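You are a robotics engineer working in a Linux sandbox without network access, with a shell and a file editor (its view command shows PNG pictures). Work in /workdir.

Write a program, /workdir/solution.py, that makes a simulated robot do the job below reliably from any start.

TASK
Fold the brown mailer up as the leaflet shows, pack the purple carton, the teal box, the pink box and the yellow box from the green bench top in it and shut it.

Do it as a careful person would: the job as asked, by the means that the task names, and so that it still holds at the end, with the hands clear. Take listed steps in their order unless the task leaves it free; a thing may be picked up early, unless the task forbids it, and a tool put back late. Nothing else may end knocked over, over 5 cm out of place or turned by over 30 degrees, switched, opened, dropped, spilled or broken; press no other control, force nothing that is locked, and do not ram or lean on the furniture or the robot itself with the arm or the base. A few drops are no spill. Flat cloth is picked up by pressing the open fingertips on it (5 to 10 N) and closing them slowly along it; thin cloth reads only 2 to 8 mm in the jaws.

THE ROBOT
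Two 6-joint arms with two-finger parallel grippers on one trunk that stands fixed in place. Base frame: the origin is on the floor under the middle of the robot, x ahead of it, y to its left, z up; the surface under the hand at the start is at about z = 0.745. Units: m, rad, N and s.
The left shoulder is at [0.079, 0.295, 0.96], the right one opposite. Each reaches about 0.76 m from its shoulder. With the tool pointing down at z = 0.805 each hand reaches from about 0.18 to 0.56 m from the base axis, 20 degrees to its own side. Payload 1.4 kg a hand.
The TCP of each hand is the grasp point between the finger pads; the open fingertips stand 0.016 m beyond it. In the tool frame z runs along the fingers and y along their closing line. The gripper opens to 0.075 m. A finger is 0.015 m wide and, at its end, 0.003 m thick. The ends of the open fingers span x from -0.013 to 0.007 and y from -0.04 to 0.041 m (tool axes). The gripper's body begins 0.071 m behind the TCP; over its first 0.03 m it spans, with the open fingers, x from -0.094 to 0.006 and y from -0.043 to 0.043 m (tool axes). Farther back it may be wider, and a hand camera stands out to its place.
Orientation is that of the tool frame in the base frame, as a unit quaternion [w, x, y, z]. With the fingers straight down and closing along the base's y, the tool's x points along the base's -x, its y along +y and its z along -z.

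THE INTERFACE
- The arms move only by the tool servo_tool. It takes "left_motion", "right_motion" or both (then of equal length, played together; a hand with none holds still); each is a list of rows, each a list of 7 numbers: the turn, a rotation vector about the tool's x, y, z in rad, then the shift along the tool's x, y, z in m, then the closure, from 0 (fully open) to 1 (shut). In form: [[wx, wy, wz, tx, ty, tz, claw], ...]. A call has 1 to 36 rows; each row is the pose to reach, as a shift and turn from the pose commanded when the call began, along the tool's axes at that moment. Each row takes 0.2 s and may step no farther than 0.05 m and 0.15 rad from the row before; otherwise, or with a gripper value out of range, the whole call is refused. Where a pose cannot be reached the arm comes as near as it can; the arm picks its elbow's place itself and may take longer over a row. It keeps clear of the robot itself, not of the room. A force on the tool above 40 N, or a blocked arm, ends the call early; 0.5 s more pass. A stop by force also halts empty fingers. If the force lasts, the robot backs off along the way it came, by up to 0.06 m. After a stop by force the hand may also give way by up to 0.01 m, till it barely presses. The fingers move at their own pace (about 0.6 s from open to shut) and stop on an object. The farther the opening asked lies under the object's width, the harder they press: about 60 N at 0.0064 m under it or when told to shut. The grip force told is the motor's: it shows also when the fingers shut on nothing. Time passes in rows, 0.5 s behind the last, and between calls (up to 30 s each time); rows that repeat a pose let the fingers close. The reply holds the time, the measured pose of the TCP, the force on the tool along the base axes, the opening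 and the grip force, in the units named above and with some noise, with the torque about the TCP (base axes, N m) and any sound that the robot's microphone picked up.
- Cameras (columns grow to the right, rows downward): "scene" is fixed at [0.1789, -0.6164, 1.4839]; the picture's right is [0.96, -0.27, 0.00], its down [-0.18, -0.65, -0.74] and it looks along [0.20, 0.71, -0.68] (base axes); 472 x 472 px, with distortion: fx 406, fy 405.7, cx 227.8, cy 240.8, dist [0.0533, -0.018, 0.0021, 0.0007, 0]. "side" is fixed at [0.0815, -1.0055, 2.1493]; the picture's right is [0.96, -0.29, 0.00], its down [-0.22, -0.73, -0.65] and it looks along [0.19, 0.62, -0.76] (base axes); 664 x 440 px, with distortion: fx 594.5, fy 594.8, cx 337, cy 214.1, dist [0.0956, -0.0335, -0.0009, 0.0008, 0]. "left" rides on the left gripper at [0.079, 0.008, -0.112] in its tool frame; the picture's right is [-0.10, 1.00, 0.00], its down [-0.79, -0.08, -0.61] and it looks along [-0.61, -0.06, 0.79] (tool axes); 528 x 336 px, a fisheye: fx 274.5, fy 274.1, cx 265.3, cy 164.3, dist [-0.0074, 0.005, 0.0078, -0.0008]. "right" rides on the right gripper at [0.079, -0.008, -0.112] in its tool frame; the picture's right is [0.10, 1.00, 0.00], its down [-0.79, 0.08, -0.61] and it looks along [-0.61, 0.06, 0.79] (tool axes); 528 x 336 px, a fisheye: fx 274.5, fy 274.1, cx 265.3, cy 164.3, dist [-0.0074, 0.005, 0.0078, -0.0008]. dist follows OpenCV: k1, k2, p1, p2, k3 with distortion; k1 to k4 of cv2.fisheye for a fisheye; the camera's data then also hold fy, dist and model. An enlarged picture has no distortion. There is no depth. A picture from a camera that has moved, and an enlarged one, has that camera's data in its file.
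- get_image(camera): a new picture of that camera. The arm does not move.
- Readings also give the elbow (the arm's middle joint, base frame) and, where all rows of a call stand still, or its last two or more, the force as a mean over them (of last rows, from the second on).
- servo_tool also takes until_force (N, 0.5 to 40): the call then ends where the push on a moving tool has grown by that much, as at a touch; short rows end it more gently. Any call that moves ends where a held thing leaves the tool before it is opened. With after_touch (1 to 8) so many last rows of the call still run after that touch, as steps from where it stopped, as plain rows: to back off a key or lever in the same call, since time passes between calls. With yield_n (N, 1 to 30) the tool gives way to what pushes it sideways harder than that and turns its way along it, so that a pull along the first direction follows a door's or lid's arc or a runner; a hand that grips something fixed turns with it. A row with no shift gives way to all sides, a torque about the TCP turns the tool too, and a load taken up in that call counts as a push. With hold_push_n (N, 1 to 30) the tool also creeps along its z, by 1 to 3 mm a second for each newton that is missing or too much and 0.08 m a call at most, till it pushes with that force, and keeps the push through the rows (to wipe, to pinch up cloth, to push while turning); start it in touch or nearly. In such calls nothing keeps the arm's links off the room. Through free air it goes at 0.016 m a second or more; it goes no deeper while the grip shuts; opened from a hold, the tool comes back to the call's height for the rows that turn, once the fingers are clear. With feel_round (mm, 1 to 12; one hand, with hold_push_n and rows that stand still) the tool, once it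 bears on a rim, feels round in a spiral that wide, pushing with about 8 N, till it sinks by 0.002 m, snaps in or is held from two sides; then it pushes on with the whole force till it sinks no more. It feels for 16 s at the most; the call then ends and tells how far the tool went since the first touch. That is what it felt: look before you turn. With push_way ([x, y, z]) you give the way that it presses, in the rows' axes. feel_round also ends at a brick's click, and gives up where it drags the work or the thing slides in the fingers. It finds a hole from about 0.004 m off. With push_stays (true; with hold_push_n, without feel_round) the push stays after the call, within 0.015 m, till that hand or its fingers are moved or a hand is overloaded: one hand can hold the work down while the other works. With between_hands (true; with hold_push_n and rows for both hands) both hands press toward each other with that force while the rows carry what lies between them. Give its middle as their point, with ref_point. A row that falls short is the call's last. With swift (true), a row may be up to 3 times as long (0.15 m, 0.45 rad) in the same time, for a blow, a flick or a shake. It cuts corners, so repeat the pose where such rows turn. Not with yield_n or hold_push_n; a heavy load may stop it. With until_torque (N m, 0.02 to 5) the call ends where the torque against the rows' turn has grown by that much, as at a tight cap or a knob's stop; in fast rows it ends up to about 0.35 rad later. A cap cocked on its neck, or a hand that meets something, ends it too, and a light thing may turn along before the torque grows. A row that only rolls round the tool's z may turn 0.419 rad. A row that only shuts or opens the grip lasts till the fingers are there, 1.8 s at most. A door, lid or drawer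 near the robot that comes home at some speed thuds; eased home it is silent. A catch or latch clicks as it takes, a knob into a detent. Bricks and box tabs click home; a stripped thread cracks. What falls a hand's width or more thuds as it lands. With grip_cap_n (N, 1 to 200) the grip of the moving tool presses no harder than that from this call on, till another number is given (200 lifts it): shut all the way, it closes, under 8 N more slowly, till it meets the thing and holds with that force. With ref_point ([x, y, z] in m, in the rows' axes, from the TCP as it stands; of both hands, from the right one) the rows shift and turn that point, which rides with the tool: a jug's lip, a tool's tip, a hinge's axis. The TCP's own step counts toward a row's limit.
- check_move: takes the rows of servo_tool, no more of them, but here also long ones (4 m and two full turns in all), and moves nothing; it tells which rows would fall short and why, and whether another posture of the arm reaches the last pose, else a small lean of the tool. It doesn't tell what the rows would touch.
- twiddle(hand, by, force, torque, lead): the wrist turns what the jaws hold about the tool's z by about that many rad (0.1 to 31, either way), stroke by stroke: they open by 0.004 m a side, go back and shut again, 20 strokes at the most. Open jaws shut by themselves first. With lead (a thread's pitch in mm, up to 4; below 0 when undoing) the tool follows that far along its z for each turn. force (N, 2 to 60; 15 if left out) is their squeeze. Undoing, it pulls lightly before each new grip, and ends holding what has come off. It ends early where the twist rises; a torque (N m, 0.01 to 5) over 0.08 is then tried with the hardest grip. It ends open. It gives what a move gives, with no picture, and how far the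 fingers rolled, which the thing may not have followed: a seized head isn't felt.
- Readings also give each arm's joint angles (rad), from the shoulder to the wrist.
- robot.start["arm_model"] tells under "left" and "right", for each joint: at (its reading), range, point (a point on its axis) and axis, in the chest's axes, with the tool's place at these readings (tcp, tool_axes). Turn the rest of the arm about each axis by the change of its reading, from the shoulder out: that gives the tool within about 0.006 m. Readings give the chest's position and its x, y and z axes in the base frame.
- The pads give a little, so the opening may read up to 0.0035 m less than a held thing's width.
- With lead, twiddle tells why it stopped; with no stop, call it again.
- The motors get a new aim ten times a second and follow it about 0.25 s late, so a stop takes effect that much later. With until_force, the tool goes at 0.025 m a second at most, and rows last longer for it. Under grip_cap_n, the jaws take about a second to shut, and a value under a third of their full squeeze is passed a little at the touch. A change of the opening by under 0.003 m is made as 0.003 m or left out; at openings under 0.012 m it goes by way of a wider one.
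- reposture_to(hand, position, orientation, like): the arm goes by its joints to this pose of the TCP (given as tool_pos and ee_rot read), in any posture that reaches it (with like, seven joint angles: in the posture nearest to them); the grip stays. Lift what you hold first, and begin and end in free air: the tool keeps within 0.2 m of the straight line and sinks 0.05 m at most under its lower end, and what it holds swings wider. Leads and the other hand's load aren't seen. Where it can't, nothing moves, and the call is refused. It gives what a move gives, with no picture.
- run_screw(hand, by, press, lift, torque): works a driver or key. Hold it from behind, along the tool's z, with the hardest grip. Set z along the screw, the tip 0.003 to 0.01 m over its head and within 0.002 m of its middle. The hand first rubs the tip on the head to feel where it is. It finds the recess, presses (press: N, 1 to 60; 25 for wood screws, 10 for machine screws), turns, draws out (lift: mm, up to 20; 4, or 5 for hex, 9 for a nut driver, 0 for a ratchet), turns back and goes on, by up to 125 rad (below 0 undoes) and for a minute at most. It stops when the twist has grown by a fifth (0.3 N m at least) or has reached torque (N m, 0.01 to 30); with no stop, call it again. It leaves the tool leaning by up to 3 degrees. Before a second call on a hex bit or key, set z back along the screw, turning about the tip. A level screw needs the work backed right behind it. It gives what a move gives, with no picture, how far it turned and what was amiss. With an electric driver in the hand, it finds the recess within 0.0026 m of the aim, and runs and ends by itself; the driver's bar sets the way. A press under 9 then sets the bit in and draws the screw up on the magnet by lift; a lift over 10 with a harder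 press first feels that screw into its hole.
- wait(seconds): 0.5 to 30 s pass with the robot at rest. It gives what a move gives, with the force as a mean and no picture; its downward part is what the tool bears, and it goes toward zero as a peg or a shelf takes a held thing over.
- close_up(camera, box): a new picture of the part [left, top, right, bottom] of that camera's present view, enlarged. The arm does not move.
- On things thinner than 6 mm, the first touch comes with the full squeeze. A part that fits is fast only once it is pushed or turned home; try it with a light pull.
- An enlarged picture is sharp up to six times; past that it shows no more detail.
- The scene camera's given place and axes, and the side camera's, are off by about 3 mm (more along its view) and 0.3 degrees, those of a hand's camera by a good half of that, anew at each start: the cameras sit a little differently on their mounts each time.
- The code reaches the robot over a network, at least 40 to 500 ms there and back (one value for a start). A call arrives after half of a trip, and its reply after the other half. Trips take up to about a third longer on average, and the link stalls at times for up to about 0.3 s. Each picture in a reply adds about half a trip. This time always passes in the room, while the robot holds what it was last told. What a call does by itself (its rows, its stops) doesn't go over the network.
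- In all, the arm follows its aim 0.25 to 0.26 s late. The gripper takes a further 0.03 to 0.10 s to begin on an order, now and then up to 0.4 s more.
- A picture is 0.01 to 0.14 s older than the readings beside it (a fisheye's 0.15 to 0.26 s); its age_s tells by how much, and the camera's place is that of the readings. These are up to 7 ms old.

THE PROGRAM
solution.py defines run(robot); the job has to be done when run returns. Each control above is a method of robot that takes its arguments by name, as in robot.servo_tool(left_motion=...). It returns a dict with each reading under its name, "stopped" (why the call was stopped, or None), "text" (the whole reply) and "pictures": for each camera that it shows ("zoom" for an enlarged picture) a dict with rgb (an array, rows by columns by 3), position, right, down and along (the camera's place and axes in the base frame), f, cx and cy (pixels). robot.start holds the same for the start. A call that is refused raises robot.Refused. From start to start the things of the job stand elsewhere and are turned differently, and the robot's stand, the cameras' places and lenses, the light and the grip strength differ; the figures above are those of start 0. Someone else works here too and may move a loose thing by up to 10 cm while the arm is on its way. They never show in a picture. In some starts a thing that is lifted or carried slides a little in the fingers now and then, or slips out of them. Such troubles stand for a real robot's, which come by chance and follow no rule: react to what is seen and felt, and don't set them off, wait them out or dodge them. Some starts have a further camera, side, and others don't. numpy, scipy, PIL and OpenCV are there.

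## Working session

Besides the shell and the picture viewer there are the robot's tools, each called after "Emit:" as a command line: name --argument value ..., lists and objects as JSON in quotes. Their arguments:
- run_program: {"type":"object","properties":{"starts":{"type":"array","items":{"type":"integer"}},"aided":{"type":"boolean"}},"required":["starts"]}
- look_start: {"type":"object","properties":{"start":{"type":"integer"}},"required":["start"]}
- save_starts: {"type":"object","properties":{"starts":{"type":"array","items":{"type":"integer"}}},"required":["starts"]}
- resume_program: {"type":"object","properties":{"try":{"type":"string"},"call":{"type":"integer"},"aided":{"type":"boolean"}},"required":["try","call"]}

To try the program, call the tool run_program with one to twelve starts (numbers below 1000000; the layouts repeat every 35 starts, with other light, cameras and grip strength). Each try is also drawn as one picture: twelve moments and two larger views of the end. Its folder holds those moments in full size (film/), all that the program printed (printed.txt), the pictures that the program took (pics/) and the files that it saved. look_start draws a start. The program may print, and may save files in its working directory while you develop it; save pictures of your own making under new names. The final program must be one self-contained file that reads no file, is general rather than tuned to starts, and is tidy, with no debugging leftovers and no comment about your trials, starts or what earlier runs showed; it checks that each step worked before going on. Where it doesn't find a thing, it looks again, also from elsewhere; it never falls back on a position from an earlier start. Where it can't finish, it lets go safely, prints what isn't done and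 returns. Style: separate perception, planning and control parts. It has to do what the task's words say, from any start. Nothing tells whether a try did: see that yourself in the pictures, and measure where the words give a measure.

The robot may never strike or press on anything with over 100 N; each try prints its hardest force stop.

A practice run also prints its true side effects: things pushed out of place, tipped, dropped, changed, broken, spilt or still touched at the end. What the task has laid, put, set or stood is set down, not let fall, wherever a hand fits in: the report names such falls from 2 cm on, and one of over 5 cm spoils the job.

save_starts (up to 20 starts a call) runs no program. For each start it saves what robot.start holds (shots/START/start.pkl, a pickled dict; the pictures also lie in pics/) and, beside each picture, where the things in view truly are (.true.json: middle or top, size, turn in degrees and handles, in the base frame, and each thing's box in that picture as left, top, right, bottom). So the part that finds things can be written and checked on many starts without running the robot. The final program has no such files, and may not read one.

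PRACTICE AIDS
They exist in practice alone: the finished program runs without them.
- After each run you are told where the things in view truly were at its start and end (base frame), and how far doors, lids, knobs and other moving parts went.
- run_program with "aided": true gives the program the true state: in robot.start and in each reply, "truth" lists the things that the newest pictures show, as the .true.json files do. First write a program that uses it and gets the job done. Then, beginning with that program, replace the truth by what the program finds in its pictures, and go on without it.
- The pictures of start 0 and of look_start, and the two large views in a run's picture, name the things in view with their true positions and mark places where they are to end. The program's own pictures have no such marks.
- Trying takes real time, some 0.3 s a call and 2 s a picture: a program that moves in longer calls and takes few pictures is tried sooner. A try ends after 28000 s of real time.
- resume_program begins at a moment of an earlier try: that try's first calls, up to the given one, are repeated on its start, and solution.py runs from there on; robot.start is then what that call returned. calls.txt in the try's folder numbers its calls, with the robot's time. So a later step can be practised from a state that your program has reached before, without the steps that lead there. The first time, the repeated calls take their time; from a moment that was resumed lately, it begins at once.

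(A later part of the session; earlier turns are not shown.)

```bash
cd /workdir; cat src/2_models.py
```

```text
# ======================================================================================
# Models: the arms, the mailer and the boxes
# ======================================================================================

HANDS = ("left", "right")
OTHER = {"left": "right", "right": "left"}
SIDE = {"left": -1, "right": 1}         # along the mailer's x when it faces the robot
WIDEST = 75.0
TIP = shift(-1, 0, 16)                  # from the TCP to the middle of the fingertips
CAMERA_IN_TIP = np.array([80.0, 0, -128])
JOINTS = [0, 1, 3, 4, 5, 6]             # the readings that belong to real joints


class Arm:
    """The kinematics of one arm, with the errors of its readings."""

    # Joint offsets, sag of three joints, shift and turn of the foot, and of the camera's mount.
    ERROR_SIZES = np.array([.02, .03, .03, .08, .03, .04, .05, .08, .1,
                            15, 15, 6, .005, .005, .04, 2, 2, 3, .003, .003, .003])
    CENTRE = np.array([350.0, 0, 780])

    def __init__(self, hand, start):
        model, chest = start["arm_model"][hand], np.array(start["chest position"])
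        self.side = SIDE[hand]
        self.points = (np.array(model["point"])[JOINTS] + chest) * 1000
        self.axes = unit(np.array(model["axis"])[JOINTS])
        self.home = np.array(model["at"])[JOINTS]
        self.low, self.high = np.array(model["range"])[JOINTS].T
        tool_axes = Rotation.from_matrix(np.array(model["tool_axes"]).T).as_matrix()
        self.home_tip = pose(tool_axes, (model["tcp"] + chest) * 1000) @ TIP
        self.shoulder = np.append(self.points[0, :2], self.points[1, 2])
        self.errors = np.zeros(len(self.ERROR_SIZES))

    def chain(self, joints):
        """The tip's pose as it is read, and a point on each joint's axis and that axis."""
        moved, points, axes = np.eye(4), [], []
        for point, axis, angle in zip(self.points, self.axes, joints - self.home):
            points.append(carried(moved, point))
            axes.append(moved[:3, :3] @ axis)
            turn = rotation(axis * angle)
            moved = moved @ pose(turn, point - turn @ point)
        return moved @ self.home_tip, np.array(points), np.array(axes)

    def torques(self, joints, force, torque):
        """The joint torques (N mm) that exert a force and a torque at the tip."""
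        tip, points, axes = self.chain(joints)
        return np.cross(axes, tip[:3, 3] - points) @ force + axes @ torque

    def sag_load(self, joints):
        """The weight's torque (N m) on the three joints that sag, less its usual value."""
        tip, points, axes = self.chain(joints)
        centres = [points[1:3].mean(0), points[2:4].mean(0), points[4], carried(tip, (-43, 0, -116))]
        torque = np.zeros(6)
        for centre, mass, bearers in zip(centres, (1.4, 1.0, 0.7, 0.9), (2, 3, 4, 6)):
            lever = (centre - points[:bearers]) / 1000
            torque[:bearers] -= 9.81 * mass * (axes[:bearers, 0] * lever[:, 1] - axes[:bearers, 1] * lever[:, 0])
        return torque[1:4] - (8, 5, 0.8)

    def foot(self, errors):
        axes = rotation(errors[12:15])
        return pose(axes, errors[9:12] + self.CENTRE - axes @ self.CENTRE)

    @staticmethod
    def mount(errors):
        return pose(rotation(errors[18:21]), errors[15:18])

    def true_tip(self, joints, errors=None, load=None):
        errors = self.errors if errors is None else errors
        load = self.sag_load(joints) if load is None else load
        bent = joints + errors[:6] + np.r_[0, errors[6:9] * load / 100, 0, 0]
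        return self.foot(errors) @ self.chain(bent)[0]

    def calibrate(self, sightings):
        """Fits the errors to pairs of joint angles and tip poses seen by the hand's camera."""
        loads = [self.sag_load(joints) for joints, _ in sightings]

        def misses(errors):
            rows = []
            for (joints, seen), load in zip(sightings, loads):
                miss = inverse(seen) @ self.true_tip(joints, errors, load) @ self.mount(errors)
                rows.append(np.r_[miss[:3, 3], 200 * cv2.Rodrigues(miss[:3, :3])[0].ravel()])
            return np.array(rows)

        self.errors = least_squares(lambda errors: np.r_[misses(errors).ravel() * 2, errors / self.ERROR_SIZES],
                                    self.errors, x_scale=self.ERROR_SIZES, method="lm", xtol=1e-3).x
        return length(misses(self.errors))

    def rough_joints(self, tips):
        """Joint angles for many tip poses, in closed form, and how far they keep from the limits."""
        axes, along = tips[:, :3, :3], tips[:, :3, 2]
        wrist = tips[:, :3, 3] + axes @ (-43, 0, -182.3) - self.shoulder
        swing = np.arctan2(wrist[:, 1], wrist[:, 0])
        outward = np.column_stack([np.cos(swing), np.sin(swing), 0 * swing])
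        sideways = np.arcsin(np.clip((along * np.cross(Z, outward)).sum(1), -1, 1))
        pitch = np.arctan2(-along[:, 2], (along * outward).sum(1))
        pitch = np.where(pitch < -1.6, pitch + 2 * np.pi, pitch)
        out, up = length(wrist[:, :2]) - 20 - 74 * np.cos(pitch), wrist[:, 2] + 74 * np.sin(pitch)
        upper, lower, crank = 264.0, np.hypot(245, 60), np.arctan2(60, 245)
        bend = np.arccos(np.clip((out ** 2 + up ** 2 - upper ** 2 - lower ** 2) / (2 * upper * lower), -1, 1))
        lift = np.arctan2(out, up) - np.arctan2(lower * np.sin(bend), upper + lower * np.cos(bend))
        unrolled = -np.sin(pitch)[:, None] * outward - np.cos(pitch)[:, None] * Z
        roll = np.arctan2((axes[:, :, 0] * np.cross(along, unrolled)).sum(1), (axes[:, :, 0] * unrolled).sum(1))
        joints = np.column_stack([self.side * swing, lift, bend + crank, pitch - lift - bend - crank + np.pi / 2,
                                  np.pi / 2 - self.side * sideways, self.side * roll])
        return joints, np.minimum(np.minimum(joints - self.low, self.high - joints).min(1), bend - 0.2)

    def margins(self, tips):
        return self.rough_joints(np.array(tips))[1]

    def joints_for(self, tip):
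        """The joint readings at which the fingertips truly are at a pose."""
        asked = tip
        for _ in range(3):
            joints = self.rough_joints(asked[None])[0][0]
            reached = self.true_tip(joints)
            asked = tip @ inverse(reached) @ asked
        joints = self.rough_joints(asked[None])[0][0]
        if length((reached - tip)[:3, 3]) > 8 or (joints < self.low - .05).any() or (joints > self.high + .05).any():
            raise Failed("a pose is out of reach")
        return joints


CARD = 2.8


def mailer_panels():
    """Each panel's parent, its outline in the flat blank, and a point and the axis of its hinge."""
    ear = [(95, 62.4), (146, 62.4), (150, 66.4), (150, 109.3), (125.3, 123.2), (95, 125.6)]
    panels = {
        "base": (None, [(-98.2, -59), (98.2, -59), (98.2, 59), (-98.2, 59)], None, None),
        "front": ("base", [(-95, -127), (-11, -127), (-9.5, -121.5), (-5.5, -117.5), (0, -116), (5.5, -117.5),
                           (9.5, -121.5), (11, -127), (95, -127), (95, -59), (-95, -59)], -59 * Y, -X),
        "back": ("base", [(-95, 59), (95, 59), (95, 127), (-95, 127)], 59 * Y, X),
        "lid": ("back", [(-87.4, 127), (87.4, 127), (87.4, 242), (-87.4, 242)], 127 * Y, X),
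        "tuck": ("lid", [(-82.6, 242), (82.6, 242), (82.6, 283), (81, 291), (76.5, 298), (70, 302.3), (62, 304),
                         (-62, 304), (-70, 302.3), (-76.5, 298), (-81, 291), (-82.6, 283)], 242 * Y, X),
    }
    on_the_right = {
        "front ear": ("front", 95, [(x, -y) for x, y in ear[::-1]]),
        "back ear": ("back", 95, ear),
        "outer": ("base", 98.2, [(98.2, -59), (104, -60.4), (166.2, -60.4), (166.2, 60.4), (104, 60.4), (98.2, 59)]),
        "top": ("outer", 166.2, [(166.2, -56.3), (173.2, -56.1), (173.2, 56.1), (166.2, 56.3)]),
        "inner": ("top", 173.2, [(173.2, -56.1), (239.5, -53.4), (239.5, -43), (242.4, -41), (242.4, -21.5),
                                 (239.5, -19.5), (239.5, 19.5), (242.4, 21.5), (242.4, 41), (239.5, 43),
                                 (239.5, 53.4), (173.2, 56.1)]),
        "wing": ("lid", 87.4, [(87.4, 130), (96, 131), (107, 135.5), (117, 142.5), (127, 152), (137, 164),
                               (146.2, 178.5), (146.2, 215), (87.4, 235.5)]),
    }
    for (name, (parent, hinge, outline)), (hand, side) in itertools.product(on_the_right.items(), SIDE.items()):
        parent = f"{hand} {parent}" if parent in on_the_right else parent
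        panels[f"{hand} {name}"] = (parent, [(side * x, y) for x, y in outline[::side]], side * hinge * X, -side * Y)
    return panels


PANELS = mailer_panels()
WALLS_UP = {"front": 90, "back": 90}


def panel_poses(angles):
    """For each panel the pose that takes its place in the blank to its place after folding."""
    poses = {"base": shift(z=CARD / 2)}
    for name, (parent, _, point, axis) in PANELS.items():
        if parent:
            angle = angles.get(name, 0)
            poses[name] = poses[parent] @ turn_about(point, axis, angle) if angle else poses[parent]
    return poses


def folded(points, angles):
    """Joins points that are given per panel, in the blank, after folding."""
    poses = panel_poses(angles)
    return np.vstack([carried(poses[name], part) for name, part in points.items()])


def blank_border():
    """Points on the flat blank's border and the outward normals there."""
    points, normals = [], []
    for name, (_, outline, _, _) in PANELS.items():
        corners = along_outline(outline, 6)
        for a, b in zip(corners, np.roll(corners, -1, axis=0)):
            middle, normal = (a + b) / 2, unit([b[1] - a[1], a[0] - b[0]])
            if length(b - a) > 3 and all(depth_in(other[1], middle + 0.7 * normal) < 0 for other in PANELS.values()):
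                points.append(middle)
                normals.append(normal)
    return in_space(points), in_space(normals)


def inner_points(spacing, margin):
    """A grid of points on each panel that is wide enough for one."""
    grid = list(itertools.product(np.arange(-225, 226, spacing), np.arange(-110, 300, spacing)))
    points = {name: [point for point in grid if depth_in(panel[1], point) >= margin] for name, panel in PANELS.items()}
    return {name: in_space(part) for name, part in points.items() if part}


BORDER, BORDER_NORMALS = blank_border()
OUTLINES = {name: in_space(along_outline(panel[1], 60)) for name, panel in PANELS.items()}
SURFACE = inner_points(25, 4)
BLANK_MIDDLE = 55 * Y

# The edges that are cut across the flutes show as dark lines, even in front of other card.
FLUTED_EDGES = {"front": in_space([(x, -127) for x in range(-90, 91, 5) if abs(x) > 12])}
for _hand, (_wall, _way) in itertools.product(HANDS, (("front", -1), ("back", 1))):
    _xs = np.arange(100, 150, 3)
    _ys = np.interp(_xs, (95, 125.3, 150), (125.6, 123.2, 109.3))
    FLUTED_EDGES[f"{_hand} {_wall} ear"] = in_space(np.column_stack([SIDE[_hand] * _xs, _way * _ys]))


class Box:
    """One of the things to pack. Its frame lies under its middle, with x along its length."""

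    def __init__(self, name, size):
        self.name, self.size = name, np.array(size, float)
        self.colour = name.split()[0]
        self.radius = length(self.size[:2]) / 2
        self.corners = np.array(list(itertools.product((-.5, .5), (-.5, .5), (0, 1)))) * self.size
        self.place = None
        self.packed = False


BOX_SIZES = {"purple carton": (82, 28, 28), "teal box": (56, 40, 16), "pink box": (62, 42, 17),
             "yellow box": (52, 38, 16)}
```

```bash
cd /workdir; cat src/3_perception.py
```

```text
# ======================================================================================
# Perception
# ======================================================================================

# Colours as log(red / green) and log(blue / green), less the bench top's values in that camera.
COLOURS = {"bench": (0, 0), "card": (.36, -.14), "grey": (.2, .1), "floor": (.31, .02), "wood": (.62, -.45),
           "purple": (.44, .6), "teal": (-.42, .12), "pink": (.52, .2), "yellow": (.33, -.75)}


def tint_of(rgb):
    logs = np.log(cv2.GaussianBlur(rgb.astype(np.float32), (0, 0), 0.8) + 5)
    return np.dstack([logs[..., 0] - logs[..., 1], logs[..., 2] - logs[..., 1]])


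def bench_tint(rgb):
    """A camera's tint of the bench: the one at which bench, card and grey all have their peaks."""
    tints, edges = tint_of(rgb).reshape(-1, 2), np.arange(-1, 1.01, .02)
    counts = np.histogram2d(*tints.T, bins=[edges, edges])[0].astype(np.float32)
    counts = np.log(cv2.GaussianBlur(counts, (0, 0), 1.2) + 3)
    score = sum(weight * np.roll(counts, -np.round(np.array(COLOURS[name]) / .02).astype(int), (0, 1))
                for name, weight in (("bench", 2), ("card", 1), ("grey", 1)))
    return edges[list(np.unravel_index(score.argmax(), score.shape))] + .01


def sample(image, pixels, outside=0.0):
    pixels = np.float32(np.clip(pixels, -9, 9999))
    flat = pixels.reshape(-1, 2)
    rows = np.pad(flat, ((0, -len(flat) % 512), (0, 0))).reshape(-1, 512, 2)
    values = cv2.remap(image, rows, None, cv2.INTER_LINEAR, borderValue=outside)
    return values.ravel()[:len(flat)].reshape(pixels.shape[:-1])


def camera_pose(picture):
    axes = np.column_stack([picture["right"], picture["down"], picture["along"]])
    return pose(Rotation.from_matrix(axes).as_matrix(), np.array(picture["position"]) * 1000)


class Lens:
    """How a camera maps points to pixels."""

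    def __init__(self, picture):
        self.height, self.width = picture["rgb"].shape[:2]
        self.focal = np.array([picture["f"], picture.get("fy", picture["f"])])
        self.centre = np.array([picture["cx"], picture["cy"]])
        self.fisheye = picture.get("model") == "fisheye"
        self.distortion = picture.get("dist")

    def project(self, points):
        """The pixels of points that are given in the camera's frame."""
        if self.fisheye:
            radius = length(points[..., :2])[..., None] + 1e-9
            angle = np.arctan2(radius, points[..., 2:])
            bent = angle * np.polyval([*self.distortion[::-1], 1], np.minimum(angle ** 2, 2))
            return points[..., :2] / radius * bent * self.focal + self.centre
        plane = points[..., :2] / np.maximum(points[..., 2:], 20)
        if self.distortion is not None:
            k1, k2, p1, p2, k3 = self.distortion
            square = np.minimum((plane ** 2).sum(-1, keepdims=True), 2)
            plane = (plane * (np.polyval([k3, k2, k1, 1], square) + 2 * plane @ [[p2], [p1]]) + square * [p2, p1])
        return plane * self.focal + self.centre


class View:
    """A picture with its camera's true pose, and for each pixel the share of each colour."""

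    def __init__(self, picture, place, tint):
        self.lens, self.place, self.rgb = Lens(picture), place, picture["rgb"]
        tints = tint_of(self.rgb) - np.float32(tint)
        on_bench_top = length(tints) < .09
        if on_bench_top.mean() > .05:
            tints -= np.median(tints[on_bench_top], axis=0)
        gaps = np.array([((tints - np.float32(colour)) ** 2).sum(2) for colour in COLOURS.values()])
        weights = np.exp((gaps.min(0) - gaps) / .008)
        self.share = dict(zip(COLOURS, weights / weights.sum(0)))
        self.warmth = tints[..., 0] - .4 * tints[..., 1]

    def project(self, points, place=None):
        return self.lens.project(carried(inverse(self.place if place is None else place), points))

    def pixel_size(self, point):
        return length(point - self.place[:3, 3]) / self.lens.focal[0]

    def card_evidence(self):
        return 1.15 * self.share["card"] - 0.85 * self.share["bench"] - 0.15

    def box_evidence(self, box):
        return self.share[box.colour] + .3 * self.share["grey"] - self.share["bench"] - self.share["card"]

    def dark_lines(self, pixel_size):
        """How much darker than the card around it each pixel is."""
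        light = self.rgb.sum(2).astype(np.float32) + 15
        card, wide = self.share["card"], 4 / pixel_size
        around = cv2.GaussianBlur(card, (0, 0), wide)
        plain = cv2.GaussianBlur(light * card, (0, 0), wide) / (around + 1e-3) + 1
        darker = np.log(plain / cv2.GaussianBlur(light, (0, 0), 1.2 / pixel_size))
        return np.clip(darker, 0, .3) * np.clip(4 * around - 1.8, 0, 1)


class Overlap:
    """Scores outlines by the evidence that they cover in a view, in square mm at the object."""

    def __init__(self, view, evidence, centre, finest):
        self.view, size = view, view.pixel_size(centre)
        self.scale = min(1, size / finest)
        self.evidence = cv2.resize(evidence, None, fx=self.scale, fy=self.scale, interpolation=cv2.INTER_AREA)
        self.pixel_area = (size / self.scale) ** 2

    def mask(self, points, counts=None):
        """The pixels inside outlines of so many points each; without counts, inside their hull."""
        pixels = (self.view.project(points) + .5) * self.scale - .5
        pixels = np.int32(np.round(np.clip(pixels, -2000, 3000) * 16))
        mask = np.zeros(self.evidence.shape, np.uint8)
        for outline in [cv2.convexHull(pixels)] if counts is None else np.split(pixels, np.cumsum(counts)[:-1]):
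            cv2.fillPoly(mask, [outline], 1, cv2.LINE_8, 4)
        return mask

    def score(self, points, counts=None):
        mask = self.mask(points, counts)
        return cv2.mean(self.evidence, mask)[0] * cv2.countNonZero(mask) * self.pixel_area


def climb(score, start, steps, halvings):
    """Pattern search for the values near the start with the highest score."""
    best, top, steps = np.array(start, float), score(start), np.array(steps, float)
    for _ in range(halvings + 1):
        for _ in range(8):
            before = best
            for move in np.diag(steps):
                for trial in (best + move, best - move):
                    value = score(trial)
                    if value > top:
                        best, top = trial, value
                        break
            if best is before:
                break
            value = score(2 * best - before)
            if value > top:
                best, top = 2 * best - before, value
        steps /= 2
    return best


def bench_grid(xs, ys):
    return np.stack(np.meshgrid(xs, ys, [BENCH_HEIGHT], indexing="ij"), -1)[:, :, 0]


def search_mailer(views, angles, yaws):
    """The mailer's rough place, from a search over the whole bench."""
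    grid = bench_grid(np.arange(230, 600, 18), np.arange(-260, 340, 18)).reshape(-1, 3)
    maps = [cv2.GaussianBlur(view.card_evidence(), (0, 0), 8 / view.pixel_size(Arm.CENTRE)) for view in views]
    surface, found = folded(SURFACE, angles)[::2], []
    for yaw in yaws:
        points = grid[:, None] + surface @ on_bench(0, 0, yaw)[:3, :3].T
        scores = sum(sample(image, view.project(points)).mean(1) for view, image in zip(views, maps))
        found.append((scores.max(), *grid[scores.argmax(), :2], yaw))
    return on_bench(*max(found)[1:])


OUTLINE_COUNTS = [len(outline) for outline in OUTLINES.values()]


def fit_mailer(views, place, angles, unsure):
    """Refines the mailer's place and the angles in `unsure`, each within its range.

    Also returns how badly the result agrees with the pictures: the share of it that shows bench.
    """
    centre, names = place[:3, 3], list(unsure)
    overlaps = [Overlap(view, view.card_evidence(), centre, 1.4) for view in views]
    lines = [view.dark_lines(view.pixel_size(centre)) for view in views]
    low, high = np.array([unsure[name] for name in names], float).reshape(-1, 2).T
    expected = np.r_[bench_place(place), np.clip([angles.get(name, 0) for name in names], low, high)]

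    def state(values):
        return on_bench(*values[:3]), {**angles, **dict(zip(names, values[3:]))}

    def score(values):
        if (values[3:] < low).any() or (values[3:] > high).any():
            return -np.inf
        where, folds = state(values)
        points = carried(where, folded(OUTLINES, folds))
        total = sum(overlap.score(points, OUTLINE_COUNTS) for overlap in overlaps) - np.abs(values - expected).sum()
        if any(name in FLUTED_EDGES for name in names):
            edges = carried(where, folded(FLUTED_EDGES, folds))
            total += 70 * sum(sample(image, view.project(edges)).sum() for view, image in zip(views, lines))
        return total

    values = expected.copy()
    for steps, halvings in (((12, 12, 4, 8), 2), ((3, 3, 1, 3), 3)):
        values = climb(score, values, [*steps[:3], *[steps[3]] * len(names)], halvings)
        for index in range(3, len(values)) if halvings == 2 else ():
            trials = [np.r_[values[:index], angle, values[index + 1:]]
                      for angle in np.arange(low[index - 3], high[index - 3], 3)]
            values = max([values, *trials], key=score)
    place, angles = state(values)
    surface = carried(place, folded(SURFACE, angles))
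    bench, card = [sum(sample(view.share[name], view.project(surface)).sum() for view in views)
                   for name in ("bench", "card")]
    return place, angles, (bench + 1) / (bench + card + 1)


def aim_camera(view, blank):
    """Turns and shifts a camera until the flat blank roughly lies where the picture shows it."""
    overlap = Overlap(view, view.card_evidence(), blank[:3, 3], 3)
    points = carried(blank, folded(OUTLINES, {}))

    def change(values):
        axes, eye = rotation(np.radians(values[:3])), view.place[:3, 3]
        return pose(axes, eye - axes @ eye + values[3:])

    values = climb(lambda v: overlap.score(carried(change(v), points), OUTLINE_COUNTS) - 20 * np.abs(v).sum(),
                   np.zeros(6), (2, 2, 2, 8, 8, 8), 2)
    return inverse(change(values)) @ view.place


def fit_camera(view, blank, place, looseness):
    """A camera's pose from the flat blank's border, or None where too little of that is seen."""
    points, normals = carried(blank, BORDER + Z * CARD / 2), BORDER_NORMALS @ blank[:3, :3].T
    points[:, 2] -= np.sign(((place[:3, 3] - points) * normals).sum(1)) * CARD / 2
    prior, so_far = np.diag(1 / (looseness * np.repeat([10, .05], 3)) ** 2), np.zeros(6)
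    for reach in (20, 12, 8, 5, 4, 3):
        pixels = view.project(points, place)
        across = unit(view.project(points + np.cross(Z, normals), place) - pixels)[:, ::-1] * (1, -1)
        across *= np.sign((across * (view.project(points + normals, place) - pixels)).sum(1))[:, None]
        offsets = np.arange(-reach - 3, reach + 3.1, .5)
        lines = pixels[:, None] + across[:, None] * offsets[:, None]
        warmth = sample(view.warmth, lines)
        drop = warmth[:, :-8] - warmth[:, 8:]
        drop *= (sample(view.share["card"], lines[:, :-8]) > .1) & (sample(view.share["bench"], lines[:, 8:]) > .3)
        offsets = offsets[4:-4]
        peak = (drop * (1 - .3 * np.abs(offsets) / reach)).argmax(1)
        height = drop[np.arange(len(peak)), peak]
        weights = np.clip(drop - height[:, None] / 2, 0, None) * (np.abs(offsets - offsets[peak, None]) < 3)
        seen = height > .18
        if seen.sum() < 70:
            return None
        misses = (weights @ offsets)[seen] / weights.sum(1)[seen]
        nudges = [pose(rotation(nudge[3:]), nudge[:3]) for nudge in np.eye(6) * 1e-4]
        slopes = np.array([((view.project(points, place @ nudge) - pixels) * across).sum(1)[seen] / 1e-4
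                           for nudge in nudges]).T
        step, stiffness = np.zeros(6), prior * (reach if reach > 8 else .1)
        for scale in (1, .25, .25, .25, .25):
            left = misses - slopes @ step
            trust = 1 / (1 + (left / (reach * scale)) ** 2)
            step = np.linalg.solve(slopes.T @ (slopes * trust[:, None]) + stiffness,
                                   slopes.T @ (trust * misses) - stiffness @ so_far)
        place, so_far = place @ pose(rotation(step[3:]), step[:3]), so_far + step
    return place if np.median(np.abs(left)) < .6 else None


def top_view(views, colours, grid):
    """The highest share of some colours that any view shows at each point of a grid."""
    return np.max([sample(sum(view.share[name] for name in colours), view.project(grid)) for view in views], axis=0)


def measure_bench(views):
    """The bench's front edge, the foot of the leaflet that stands on it, and its left end."""
    xs, ys = np.arange(100, 900, 5), np.arange(-150, 750, 5)
    green = cv2.blur(top_view(views, ["bench"], bench_grid(xs, ys)), (3, 3)) > .7
    front = np.percentile([xs[column][0] for column in green.T if column.any()], 20)
    back = np.median([xs[column][-1] for column in green.T[(ys > -120) & (ys < 100)] if column.any()] or [front + 480])
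    left = np.median([ys[row][-1] for row in green[(xs > front + 30) & (xs < 600)] if row.any()])
    return front, back, left


def search_box(views, box, near=None, reach=150):
    """Where a patch of the box's colour lies on bench or card, if one does."""
    xs, ys = np.arange(120, 840, 3), np.arange(-600, 700, 3)
    if near is not None:
        xs, ys = near[0] + np.arange(-reach - 60, reach + 60, 3), near[1] + np.arange(-reach - 60, reach + 60, 3)
    grid = bench_grid(xs, ys)
    colour = cv2.GaussianBlur(top_view(views, [box.colour], grid + Z * box.size[2] * .8), (0, 0), 6)
    ground = cv2.blur(top_view(views, ["bench", "card"], grid), (41, 41))
    score = colour * np.clip(4 * ground - .6, 0, 1)
    row, column = np.unravel_index(score.argmax(), score.shape)
    return grid[row, column] if score[row, column] > .1 else None


def fit_box(views, box, point, height):
    """The place of a box near a point, or None where its outline does not fit there."""
    overlaps = [Overlap(view, view.box_evidence(box), point, .7) for view in views]

    def score(values):
        corners = carried(on_bench(*values, height), box.corners)
        return sum(overlap.score(corners) for overlap in overlaps)

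    rough = [climb(score, (*point[:2], yaw), (6, 6, 12), 1) for yaw in (0, 45, 90, 135)]
    place = on_bench(*climb(score, max(rough, key=score), (2, 2, 4), 3), height)
    inside = carried(place, np.array(list(itertools.product(np.linspace(-.45, .45, 9), np.linspace(-.45, .45, 7),
                                                            (.2, .95)))) * box.size)
    own, ground = [sum(sample(sum(view.share[name] for name in names), view.project(inside)).mean() for view in views)
                   for names in ([box.colour], ["bench", "card"])]
    return place if own > .12 and ground < .6 * own else None
```

```bash
cd /workdir; cat src/4_planning.py
```

```text
# ======================================================================================
# Planning
# ======================================================================================

class Target:
    """A pose of the fingertips, the jaws' opening, and the force and torque to exert there."""

    def __init__(self, tip, opening=None, force=(0, 0, 0), torque=(0, 0, 0)):
        self.tip, self.opening = tip, opening
        self.force, self.torque = np.array(force, float), np.array(torque, float)

    def pressing(self, force, at=(0, 0, 0)):
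        """With a further force, at a point given in the tool's axes."""
        torque = np.cross(self.tip[:3, :3] @ at, force)
        return Target(self.tip, self.opening, self.force + force, self.torque + torque)

    def opened(self, opening):
        return Target(self.tip, opening, self.force, self.torque)

    def relaxed(self):
        return Target(self.tip, self.opening)

    def backed(self, distance):
        return Target(self.tip @ shift(z=-distance), self.opening)

    def shifted(self, x=0, y=0, z=0):
        return Target(shift(x, y, z) @ self.tip, self.opening)

    def moved(self, matrix):
        axes = matrix[:3, :3]
        return Target(matrix @ self.tip, self.opening, axes @ self.force, axes @ self.torque)

    def mirrored(self):
        flip = np.array([-1, 1, 1])
        tip = np.diag([*flip, 1]) @ self.tip @ np.diag([1, -1, 1, 1])
        return Target(tip, self.opening, flip * self.force, -flip * self.torque)

    def toward(self, other, share):
        return Target(between(self.tip, other.tip, share), other.opening,
                      self.force + share * (other.force - self.force),
                      self.torque + share * (other.torque - self.torque))


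def for_hand(hand, targets):
    """Targets on the mailer's right side, or their mirror images for the left hand."""
    return {hand: [target if hand == "right" else target.mirrored() for target in targets]}


def fingertip(point, attitude, opening=0):
    return Target(pose(leaning(*attitude), point), opening)


def behind(panel, angles, x, y, gap=0):
    """A point at a gap from the outer face of a panel."""
    return carried(panel_poses(angles)[panel], (x, y, -CARD / 2 - gap))


def inward(panel, angles):
    return panel_poses(angles)[panel][:3, 2]


def pushing(panel, angles, x, y, gap, attitude, force):
    """Shut fingers that push on the outer face of a panel."""
    point = np.maximum(behind(panel, angles, x, y, gap), (-np.inf, -np.inf, 7))
    return fingertip(point, attitude).pressing(force * inward(panel, angles))


def pinching(panel, angles, x, y, pointing, face):
    """Jaws on both faces of a panel, pointing along a direction of the blank."""
    along = unit([*pointing, 0])
    axes = np.column_stack([np.cross(face * Z, along), face * Z, along])
    return Target(panel_poses(angles)[panel] @ pose(axes, (x, y, 0)), 0)


# ---- Where to look from (base frame) -------------------------------------------------

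def watching(hand):
    """Beside the work, with the hand's camera on it."""
    return fingertip((315, 15 - SIDE[hand] * 185, 975), (25, -SIDE[hand] * 112, 180), WIDEST)


def resting(hand):
    return fingertip((300, -SIDE[hand] * 265, 925), (0, 180, 180), WIDEST)


def surveying(hand):
    """Places from which one hand sees its half of the bench."""
    return [fingertip((x, -SIDE[hand] * y, z), (lean, -SIDE[hand] * azimuth, 180), WIDEST)
            for x, y, z, lean, azimuth in ((270, 200, 965, 0, 180), (470, 160, 955, 32, 180),
                                           (470, 340, 955, 30, 195), (290, 370, 950, 0, 180))]


def calibrating(hand, blank):
    """Varied postures from which the hand's camera sees the flat blank."""
    x, y = np.clip(blank[:2, 3], (350, -50), (420, 80))
    side = -SIDE[hand]
    postures = [(0, 150, 900, 0, 0, 0), (100, 140, 840, -.5, -.3, 1.4), (-20, 170, 830, -.6, 0, 1.5),
                (60, 120, 830, 0, -.5, .7), (-30, 130, 850, 0, 0, -.1), (80, 180, 880, -.3, -.6, 0),
                (0, 190, 820, .15, -.1, 1.2), (40, 120, 860, -.7, -.2, .6)]
    return [Target(pose(rotation([rx * side, ry, 0]) @ rotation([0, 0, -rz * side]) @ leaning(0, 180, 180),
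                        (x + dx, y + side * dy, z)), 0) for dx, dy, z, rx, ry, rz in postures]


# ---- Moving the boxes ----------------------------------------------------------------

RELAY = (370, 15)


def box_grasp(box, lean, azimuth):
    """The tip's pose in a box's frame, with level jaws that lean toward an azimuth."""
    axes = leaning(lean, azimuth, 180)
    height = box.size[2] / 2 - 4 + 5 * abs(sind(lean))
    return pose(axes, np.append(axes[:2, 2] * 6, height))


def box_grasps(box):
    """All ways to take a box, best first: the grasp, the same once the jaws have squared it, its width."""
    choices = [(azimuth, twist, box.size[1], abs(twist)) for azimuth in (0, 180)
               for twist in ((0, -10, 10, -20, 20) if box.size[1] > 30 else (0, -15, 15, -30, 30, -42, 42))]
    if box.size[0] < WIDEST - 10:
        choices += [(azimuth, 0, box.size[0], box.size[0] / 2 - 10) for azimuth in (-90, 90)]
    grasps = [(cost + .4 * abs(lean - 12) + 2 * max(0, lean - 38), lean, azimuth, twist, width)
              for azimuth, twist, width, cost in choices for lean in (-20, -10, 0, 12, 22, 30, 37, 42, 46)]
    return [(box_grasp(box, lean, azimuth + twist), box_grasp(box, lean, azimuth), width)
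            for _, lean, azimuth, twist, width in sorted(grasps)]


def hand_is_clear(tips, others):
    """For many tip poses: do the open fingers and the camera miss the trunk and the other boxes?"""
    clear = tips[:, 0, 3] > 185
    for point, radius in (((0, 38, 0), 5), ((0, -38, 0), 5), (CAMERA_IN_TIP + 10 * X, 22)):
        centres = tips[:, :3, 3] + tips[:, :3, :3] @ point
        clear &= (centres[:, 0] - radius > 150) | (centres[:, 2] - radius > 900)
        for box in others:
            clear &= ((length(centres[:, :2] - box.place[:2, 3]) > box.radius + radius) |
                      (centres[:, 2] - radius > box.place[2, 3] + box.size[2] + 8))
    return clear


def can_take(arm, places, grasp, others, margin):
    """For many places of a box: can the arm come down to this grasp on it?"""
    tips = np.array(places) @ grasp
    return (np.minimum(arm.margins(tips), arm.margins(tips @ shift(z=-HOVER))) > margin) & hand_is_clear(tips, others)


HOVER = 85


def plan_transfer(arm, box, others, places):
    """The best grasp that takes a box to one of the places, which come in order of preference."""
    places = np.array(places).reshape(-1, 4, 4)
    turns = np.abs(wrapped(np.degrees(np.arctan2(places[:, 1, 0], places[:, 0, 0])) - bench_place(box.place)[2]))
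    for margin, (grasp, squared, width) in itertools.product((.2, .06), box_grasps(box)):
        if can_take(arm, [box.place], grasp, others, margin)[0]:
            for place in places[can_take(arm, places, squared, others, margin) & (turns < 125)][:20]:
                if arm.margins([between(box.place, place, share) @ squared for share in (.25, .5, .75)]).min() > .05:
                    return grasp, squared, width, place
    return None


def parking_places(arm, box, others, bench):
    """Places at the bench's left end, clear of the folding, from which the box can be packed."""
    front, _, left = bench
    ys = [y for y in (440, 470, 500, 530) if y < left - 80] or [left - 80]
    spots = [(x, y) for y in ys for x in np.arange(max(front + 55, 300), 600, 10)
             if all(length(other.place[:2, 3] - (x, y)) > box.radius + other.radius + 12 for other in others)]
    places = [on_bench(x, y, yaw) for x, y in spots for yaw in sorted(range(-165, 181, 15), key=lambda a: abs(sind(a)))]
    usable = np.any([can_take(arm, places, grasp, others, .15) for grasp in packing_grasps(box)], axis=0) if places else []
    return list(itertools.compress(places, usable))


def carrying_height(box, place, others):
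    """As low as the boxes along the way allow."""
    way = np.linspace(box.place[:2, 3], place[:2, 3], 20)
    return max([15] + [other.size[2] + 10 for other in others
                       if length(way - other.place[:2, 3]).min() < box.radius + other.radius + 25])


# Where each box goes in the mailer: x, y, the way its length runs, and its tilt about the mailer's
# x and y, which keeps the fingers off the walls. The wings and the tuck come down outside these.
PACKING = {"purple carton": (24, 34, 180, 21, 0), "pink box": (-45, -3, -90, 0, 11),
           "teal box": (4, -15, -90, 0, 0), "yellow box": (52, -14, -90, 0, -13)}


def packing_grasps(box):
    return [box_grasp(box, 25 if box.size[1] > 30 else 0, azimuth) for azimuth in (0, 180)]


def packed_pose(box):
    """The box's pose in the mailer at the moment when its lowest edge touches the floor."""
    x, y, yaw, about_x, about_y = PACKING[box.name]
    tilted = pose(rotation(np.radians([about_x, about_y, 0])) @ rotation(Z * np.radians(yaw)), (x, y, 0))
    return shift(z=CARD - carried(tilted, box.corners)[:, 2].min()) @ tilted


# ---- Sliding the blank (base frame) --------------------------------------------------

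def work_place(bench):
    """Where the first two walls are raised: turned so that the lid keeps clear of the leaflet."""
    return on_bench(np.clip(bench[1] - 290, 345, 400), 40, -48)


def next_slide(place, goal, bench):
    """A place on the way to the goal that one stroke reaches."""
    yaw, wanted = bench_place(place)[2], bench_place(goal)[2]
    middle, end = carried(place, BLANK_MIDDLE), carried(goal, BLANK_MIDDLE)
    if abs(wrapped(wanted - yaw)) > 32:
        turned = on_bench(0, 0, yaw + 35 * np.sign(wrapped(wanted - yaw)))
        end[0] = min(end[0], bench[1] - 10 - carried(turned, BORDER - BLANK_MIDDLE)[:, 0].max())
        end[0] = max(end[0], bench[0] + 90)
    else:
        turned = on_bench(0, 0, yaw + 1.12 * wrapped(wanted - yaw))
    end = middle + (end - middle) * min(1.1, 110 / (length(end - middle) + 1))
    return pose(turned[:3, :3], end) @ shift(*-BLANK_MIDDLE)


def sliding(arm, start, end, bench):
    """The stroke of one hand that presses on the blank and takes it from start to end."""
    centred = shift(*BLANK_MIDDLE)
    places = [between(start @ centred, end @ centred, share) @ inverse(centred) for share in np.linspace(0, 1, 9)]
    spots = folded(inner_points(15, 14), {}) * (1, 1, 0)
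    tracks = np.array([carried(place, spots) for place in places])
    wanted = carried(places[4], BLANK_MIDDLE) - (25, 135 * arm.side, 0)
    cost = length((tracks[4] - wanted) * (.7, 1, 0)) + 5 * np.maximum(0, max(bench[0], 215) + 25 - tracks[:, :, 0].min(0))
    track = tracks[:, cost.argmin()] + Z
    stroke = []
    for point, step in zip(track, np.diff(track, axis=0, prepend=track[:1])):
        away = point - arm.shoulder
        lean = np.interp(length(away[:2]), (300, 560), (12, 30))
        stroke.append(fingertip(point, (lean, np.degrees(np.arctan2(-away[1], -away[0])), 180))
                      .pressing(3.6 * unit(step) - 8 * Z))
    return stroke


# ---- The front and back walls (from here on in the mailer's frame) -------------------

FRONT_DEPTH = 68
HOLDING_DOWN = fingertip((-25, 32, 1), (20, 150, 90))


def spanning_front(angle, span, inner=0, outer=0, height=-3):
    """One pad on the front wall's crease and one at its edge, each pressing down so hard."""
    crease = np.array([55, -59, CARD])
    edge = carried(panel_poses({"front": angle})["front"], (55, -127, 0)) + Z * CARD / 2
    way = unit(edge - crease - Z * CARD * (angle <= 0))
    axes = np.column_stack([-X, -way, np.cross(X, way)]) @ rotation(Y * np.radians(-10))
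    target = Target(pose(axes, crease + Z * height + way * span / 2 - 6 * axes[:, 0]), span)
    return target.pressing(-inner * Z, (6, span / 2, 0)).pressing(-outer * Z, (6, -span / 2, 0))


def front_push(angle, force):
    """The fingers lift the front wall from below at first, then push it over."""
    low = max(0, 56 - angle)
    return pushing("front", {"front": angle}, 52, -127 + 12 * cosd(low), 3 + 12 * sind(low), (25, -80, 90), force)


def front_hold(angle):
    return pinching("front", {"front": angle}, 45, -105, (0, 1), -1)


def propped(place, angle):
    """The blank tilted up on its right and far corners, so that a hand gets under its left."""
    return place @ turn_about((240, 53, 0), (-94, 162, 0), angle)


def back_hold(angle, slant=29, x=-118, y=108):
    return pinching("back", {"back": angle}, x, y, (cosd(slant), -sind(slant)), -1)


def back_turn(start, angle):
    """In the base frame: the back wall is turned up while the blank comes down and swings round."""
    x, y, yaw = bench_place(start)
    x, yaw, tilt = lookup(angle, [(0, x, yaw, 24), (30, x, -60, 12), (60, 410, -75, 0), (100, 420, -88, 0)])
    moment = 30 + 2 * angle
    target = back_hold(angle).moved(propped(on_bench(x, y, yaw), tilt))
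    down = moment / 118 + np.interp(angle, (70, 130), (0, 2))
    return Target(target.tip, 0, -down * Z, .6 * moment * on_bench(x, y, yaw)[:3, 0])


# ---- The ears and side walls (planned on the right side) -----------------------------

FOLD_PLACE = on_bench(387, 0, -90)


def handle(angle):
    return pinching("front", {"front": angle}, 65, -85, (-sind(20), cosd(20)), -1)


def ear_push(wall, wall_angle, angle, effort=1, gap=3):
    if wall == "back":
        give, azimuth = lookup(angle, [(0, 0, 20), (30, 3, 16), (60, 1.5, 12), (90, 0, 9.7), (150, -5, 5)])
        attitude, y = (42, azimuth, -15), 78
    else:
        give, attitude, y = 0, (38, np.interp(angle, (0, 60, 140), (-20, 0, 10)), 180), -78
    ear = f"right {wall} ear"
    return pushing(ear, {wall: wall_angle + give, ear: angle}, 135, y, gap, attitude, effort * (.5 + angle / 200))


def ear_hold(back, ear):
    return pinching("right back ear", {"back": back, "right back ear": ear}, 122, 88, (-sind(42), -cosd(42)), 1)


def side_jaws(point, outward, forward, opening=0, force=(0, 0, 0)):
    """Jaws that close along x, with the inner pad at a point, leaning outward and to the robot."""
    axes = axes_along(-np.array([sind(outward), -sind(forward) * cosd(outward), cosd(forward) * cosd(outward)]), -Y)
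    return Target(pose(axes, point - axes[:, 1] * opening / 2), opening).pressing(force, (0, opening / 2, 0))


def side_roll(outer, curl, inset=30):
    """One pad raises the side and curls it over; the other comes down outside the outer wall."""
    angles, total = {"right outer": outer, "right top": curl / 2, "right inner": curl / 2}, outer + curl
    outward, forward = lookup(total, [(0, 60, 0), (60, 55, 5), (135, 22, 15), (195, 18, 20), (250, 0, 20)])
    slant = max(0, 107 - outward - total)
    point = behind("right inner", angles, 240 - inset * cosd(slant), -10, 2 + inset * sind(slant))
    span = (np.interp(total, (200, 245), (118, 104)) - point[0]) / cosd(outward)
    axes = panel_poses(angles)["right inner"]
    target = side_jaws(point, outward, forward, min(WIDEST, np.interp(total, (138, 165), (0, 1)) * span),
                       np.interp(total, (0, 135, 270), (.3, .7, 1.8)) * axes[:3, 2])
    return target.pressing(np.interp(curl, (100, 135), (0, 2.5)) * axes[:3, 0])


def side_hold(height, forward=20):
    return side_jaws(np.array([94.7, -10, height]), 0, forward)


# ---- The lid -------------------------------------------------------------------------

WING_HEIGHT = 122


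def wing_jaws(point, opening):
    """Jaws from the side, closing along y, with the front pad at a point."""
    return fingertip(point + Y * opening / 2, (68, 0, 180), opening)


def wing_push(angle, effort=1, gap=3, lever=40):
    """The front pad folds the wing in, while the other comes behind the lid."""
    angles = {**WALLS_UP, "right wing": angle}
    point = behind("right wing", angles, 87.4 + lever, WING_HEIGHT + 57.6, gap)
    force = effort * np.interp(angle, (0, 20, 150), (0, .6, 1.8)) * inward("right wing", angles)
    return wing_jaws(point, max(0, 72 - point[1])).pressing(force)


WING_PINCH = wing_jaws(np.array([65, 60.4 - 2 * CARD, WING_HEIGHT]), 2 * CARD).opened(0)


def tuck_push(angle, force, gap=3):
    attitude = (np.interp(angle, (0, 90, 125), (38, 20, 30)), -90, 180)
    return pushing("tuck", {**WALLS_UP, "tuck": angle}, -20, 290, gap + 14 * sind(max(0, 38 - angle)), attitude, force)


def lid_turn(angle):
    return turn_about((0, 59, 69.4), X, angle)


def on_lid(panel, lid, tuck, distance, gap=0):
    """A point on the outside of the lid or the tuck, at a distance from the crease between them."""
    return behind(panel, {**WALLS_UP, "lid": lid, "tuck": tuck}, 30, 242 + distance * (1 if panel == "tuck" else -1), gap)


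def lid_jaws(pad, slope, opening, rear=False, force=(0, 0, 0)):
    """Jaws astride the tuck's crease, with the front or the rear pad at a point."""
    way, sign = Y * cosd(slope) + Z * sind(slope), -1 if rear else 1
    tip = pose(axes_along(np.cross(way, X), X), pad + sign * way * opening / 2)
    return Target(tip, opening).pressing(force, (0, sign * opening / 2, 0))
```

```bash
cd /workdir; cat src/5_control.py
```

```text
# ======================================================================================
# Control
# ======================================================================================

class Slipped(Failed):
    """What a hand carried has left it."""


class Order:
    """What is commanded to one hand in one row, and what that is meant to bring about."""

    def __init__(self, target, tcp, ordered, planned, way):
        self.target, self.tcp, self.ordered, self.planned, self.way = target, tcp, ordered, planned, way


class Hand:
    """One arm's state. Its soft joints are commanded beyond their aim, by friction and load."""

    STIFFNESS = np.array([80e3, 80e3, 80e3, 10e3, 10e3, 10e3])      # N mm / rad
    LAG_RISING = np.array([8, 23, 15, 22, 18, 20]) / 1000           # rad
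    LAG_FALLING = np.array([6, 29, 20, 27, 20, 20]) / 1000
    GIVE = 0.078                                                    # unread bending, as a share of the lag

    def __init__(self, name, start):
        self.name, self.arm = name, Arm(name, start)
        self.read(start)
        self.restart()

    def read(self, reply):
        w, *xyz = reply[f"{self.name}_ee_rot"]
        self.tcp = pose(Rotation.from_quat([*xyz, w]).as_matrix(), np.array(reply[f"{self.name}_tool_pos"]) * 1000)
        self.joints = np.array(reply[f"{self.name}_joint angles"])[JOINTS]
        self.width = reply[f"{self.name}_grip_width"] * 1000

    def restart(self):
        """Takes the measured pose as the commanded one, as the robot does after a stop."""
        target = Target(self.arm.true_tip(self.joints), min(self.width, WIDEST))
        self.order, self.sent = Order(target, self.tcp, self.joints, self.joints, np.zeros(6)), self.tcp

    @property
    def aim(self):
        return self.order.target

    @property
    def links(self):
        return self.joints - self.GIVE * (self.order.ordered - self.joints)

    @property
    def tip(self):
        return self.arm.true_tip(self.links)

    def softness(self, way):
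        """How far the tip gives for each newton along a direction."""
        torques = self.arm.torques(self.order.planned, way, np.zeros(3))
        return (1 + self.GIVE) * (torques ** 2 / self.STIFFNESS).sum()

    def orders(self, targets, from_reading):
        way, last, orders = self.order.way.copy(), (self.links if from_reading else self.order.planned).copy(), []
        for target in targets:
            joints = self.arm.joints_for(target.tip)
            moving = np.abs(joints - last) > .002
            way[moving], last[moving] = np.sign(joints - last)[moving], joints[moving]
            lag = way * np.where(way > 0, self.LAG_RISING, self.LAG_FALLING)
            lag += self.arm.torques(joints, target.force, target.torque) / self.STIFFNESS
            ordered = np.clip(joints + (1 + self.GIVE) * lag, self.arm.low + .01, self.arm.high - .01)
            orders.append(Order(target, self.arm.chain(ordered)[0] @ inverse(TIP), ordered, joints, way.copy()))
        return orders

    def row(self, order):
        step = inverse(self.sent) @ order.tcp
        closure = float(np.clip(1 - order.target.opening / WIDEST, 0, 1))
        return [*rotation_vector(step).tolist(), *(step[:3, 3] / 1000).tolist(), closure]


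class Rig:
    """Plays paths of targets on the robot."""

    ROW_TIME, MOST_ROWS = 0.2, 36

    def __init__(self, robot):
        self.robot, self.heard = robot, ""
        self.hands = {name: Hand(name, robot.start) for name in HANDS}

    def move(self, frame=np.eye(4), speed=150, spin=40, hold=0, grip=None, from_reading=False, carrying=False, **paths):
        """Takes each named hand through its targets, which are given in a frame."""
        current = {name: self.hands[name].aim for name in paths}
        steps = {name: [] for name in paths}
        for index in range(max(len(path) for path in paths.values())):
            wanted = {name: path[min(index, len(path) - 1)].moved(frame) for name, path in paths.items()}
            count = 1
            for name, target in wanted.items():
                target.opening = current[name].opening if target.opening is None else target.opening
                distance, angle = apart(current[name].tip, target.tip)
                seconds = max(distance / speed, angle / spin, length(target.force - current[name].force) / 30)
                count = max(count, int(np.ceil(seconds / self.ROW_TIME - 1e-6)))
            for name in paths:
                steps[name] += [current[name].toward(wanted[name], (k + 1) / count) for k in range(count)]
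            current = wanted
        orders = [self.hands[name].orders(steps[name], from_reading) for name in paths]
        rows = [dict(zip(paths, row)) for row in zip(*orders)]
        self.heard = ""
        self._play(rows + rows[-1:] * hold, {} if grip is None else {"grip_cap_n": grip}, carrying)

    def settle(self, name):
        """Takes out what friction has left of a hand's error in free air."""
        for _ in range(2):
            if apart(self.hands[name].tip, self.hands[name].aim.tip)[0] > 2:
                self.move(**{name: [self.hands[name].aim]}, from_reading=True, hold=1)

    def wait(self, seconds):
        self._read(self.robot.wait(seconds=seconds))

    def _read(self, reply):
        self.heard += str(reply.get("heard") or "")
        for hand in self.hands.values():
            hand.read(reply)

    def _within_limits(self, rows):
        """Puts rows in between where a step is longer than the robot allows."""
        last, result = {name: hand.sent for name, hand in self.hands.items()}, []
        for row in rows:
            count = int(np.max([np.divide(apart(last[name], row[name].tcp), (49, 8.4)) for name in row])) + 1
            result += [{name: Order(order.target, between(last[name], order.tcp, (k + 1) / count), order.ordered,
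                                    order.planned, order.way) for name, order in row.items()} for k in range(count)]
            last = {name: order.tcp for name, order in row.items()}
        return result

    def _play(self, rows, options, carrying):
        rows = self._within_limits(rows)
        while rows:
            batch, rows = rows[:self.MOST_ROWS], rows[self.MOST_ROWS:]
            motions = {f"{name}_motion": [self.hands[name].row(row[name]) for row in batch] for name in batch[0]}
            reply = self.robot.servo_tool(**motions, **options)
            self._read(reply)
            for name, order in batch[-1].items():
                self.hands[name].order, self.hands[name].sent = order, order.tcp
            stop = reply["stopped"] or ""
            if "left the tool" in stop and not carrying:
                # Card that gives way in the jaws stops the call and slackens both hands: go on.
                for hand in self.hands.values():
                    hand.sent = hand.tcp
                idle = {name: hand.order for name, hand in self.hands.items() if name not in batch[0]}
                self._play([idle] if idle else [], {}, False)
                done = re.search(r"row (\d+)", stop)
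                rows = self._within_limits(batch[min(int(done[1]) if done else len(batch), len(batch) - 1):] + rows)
            elif stop or "out of reach" in reply["text"]:
                for name in HANDS if stop else batch[0]:
                    self.hands[name].restart()
                raise Slipped(stop) if "left the tool" in stop else Failed(stop or "an arm fell short")


class Eyes:
    """Takes pictures, and gives them the true poses of their cameras."""

    def __init__(self, robot, hands):
        self.robot, self.hands = robot, hands
        pictures = robot.start["pictures"]
        self.lenses = {name: Lens(picture) for name, picture in pictures.items()}
        self.seats = {name: inverse(self._bearer(name)) @ camera_pose(picture) for name, picture in pictures.items()}
        self.fixed = {name: np.eye(4) for name in pictures if name not in HANDS}
        self.tints = {}

    def _bearer(self, camera):
        return self.hands[camera].tcp @ TIP if camera in HANDS else np.eye(4)

    def _correction(self, camera):
        if camera not in HANDS:
            return self.fixed[camera]
        hand = self.hands[camera]
        return hand.tip @ hand.arm.mount(hand.arm.errors) @ inverse(self._bearer(camera))

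    def _view(self, camera, picture):
        return View(picture, self._correction(camera) @ camera_pose(picture), self.tints[camera])

    def whole(self, camera):
        picture = self.robot.get_image(camera=camera)["pictures"][camera]
        if camera not in self.tints:
            self.tints[camera] = bench_tint(picture["rgb"])
        return self._view(camera, picture)

    def close(self, camera, points):
        """An enlarged view of some points."""
        lens = self.lenses[camera]
        place = self._correction(camera) @ self._bearer(camera) @ self.seats[camera]
        pixels = lens.project(carried(inverse(place), points))
        size = np.array([lens.width, lens.height])
        margin = 30 * lens.focal[0] / length(points.mean(0) - place[:3, 3])
        low = np.clip(pixels.min(0) - margin, 0, size - 60)
        high = np.clip(pixels.max(0) + margin, low + 60, size)
        reply = self.robot.close_up(camera=camera, box=[int(value) for value in (*low, *high)])
        return self._view(camera, reply["pictures"]["zoom"])
```

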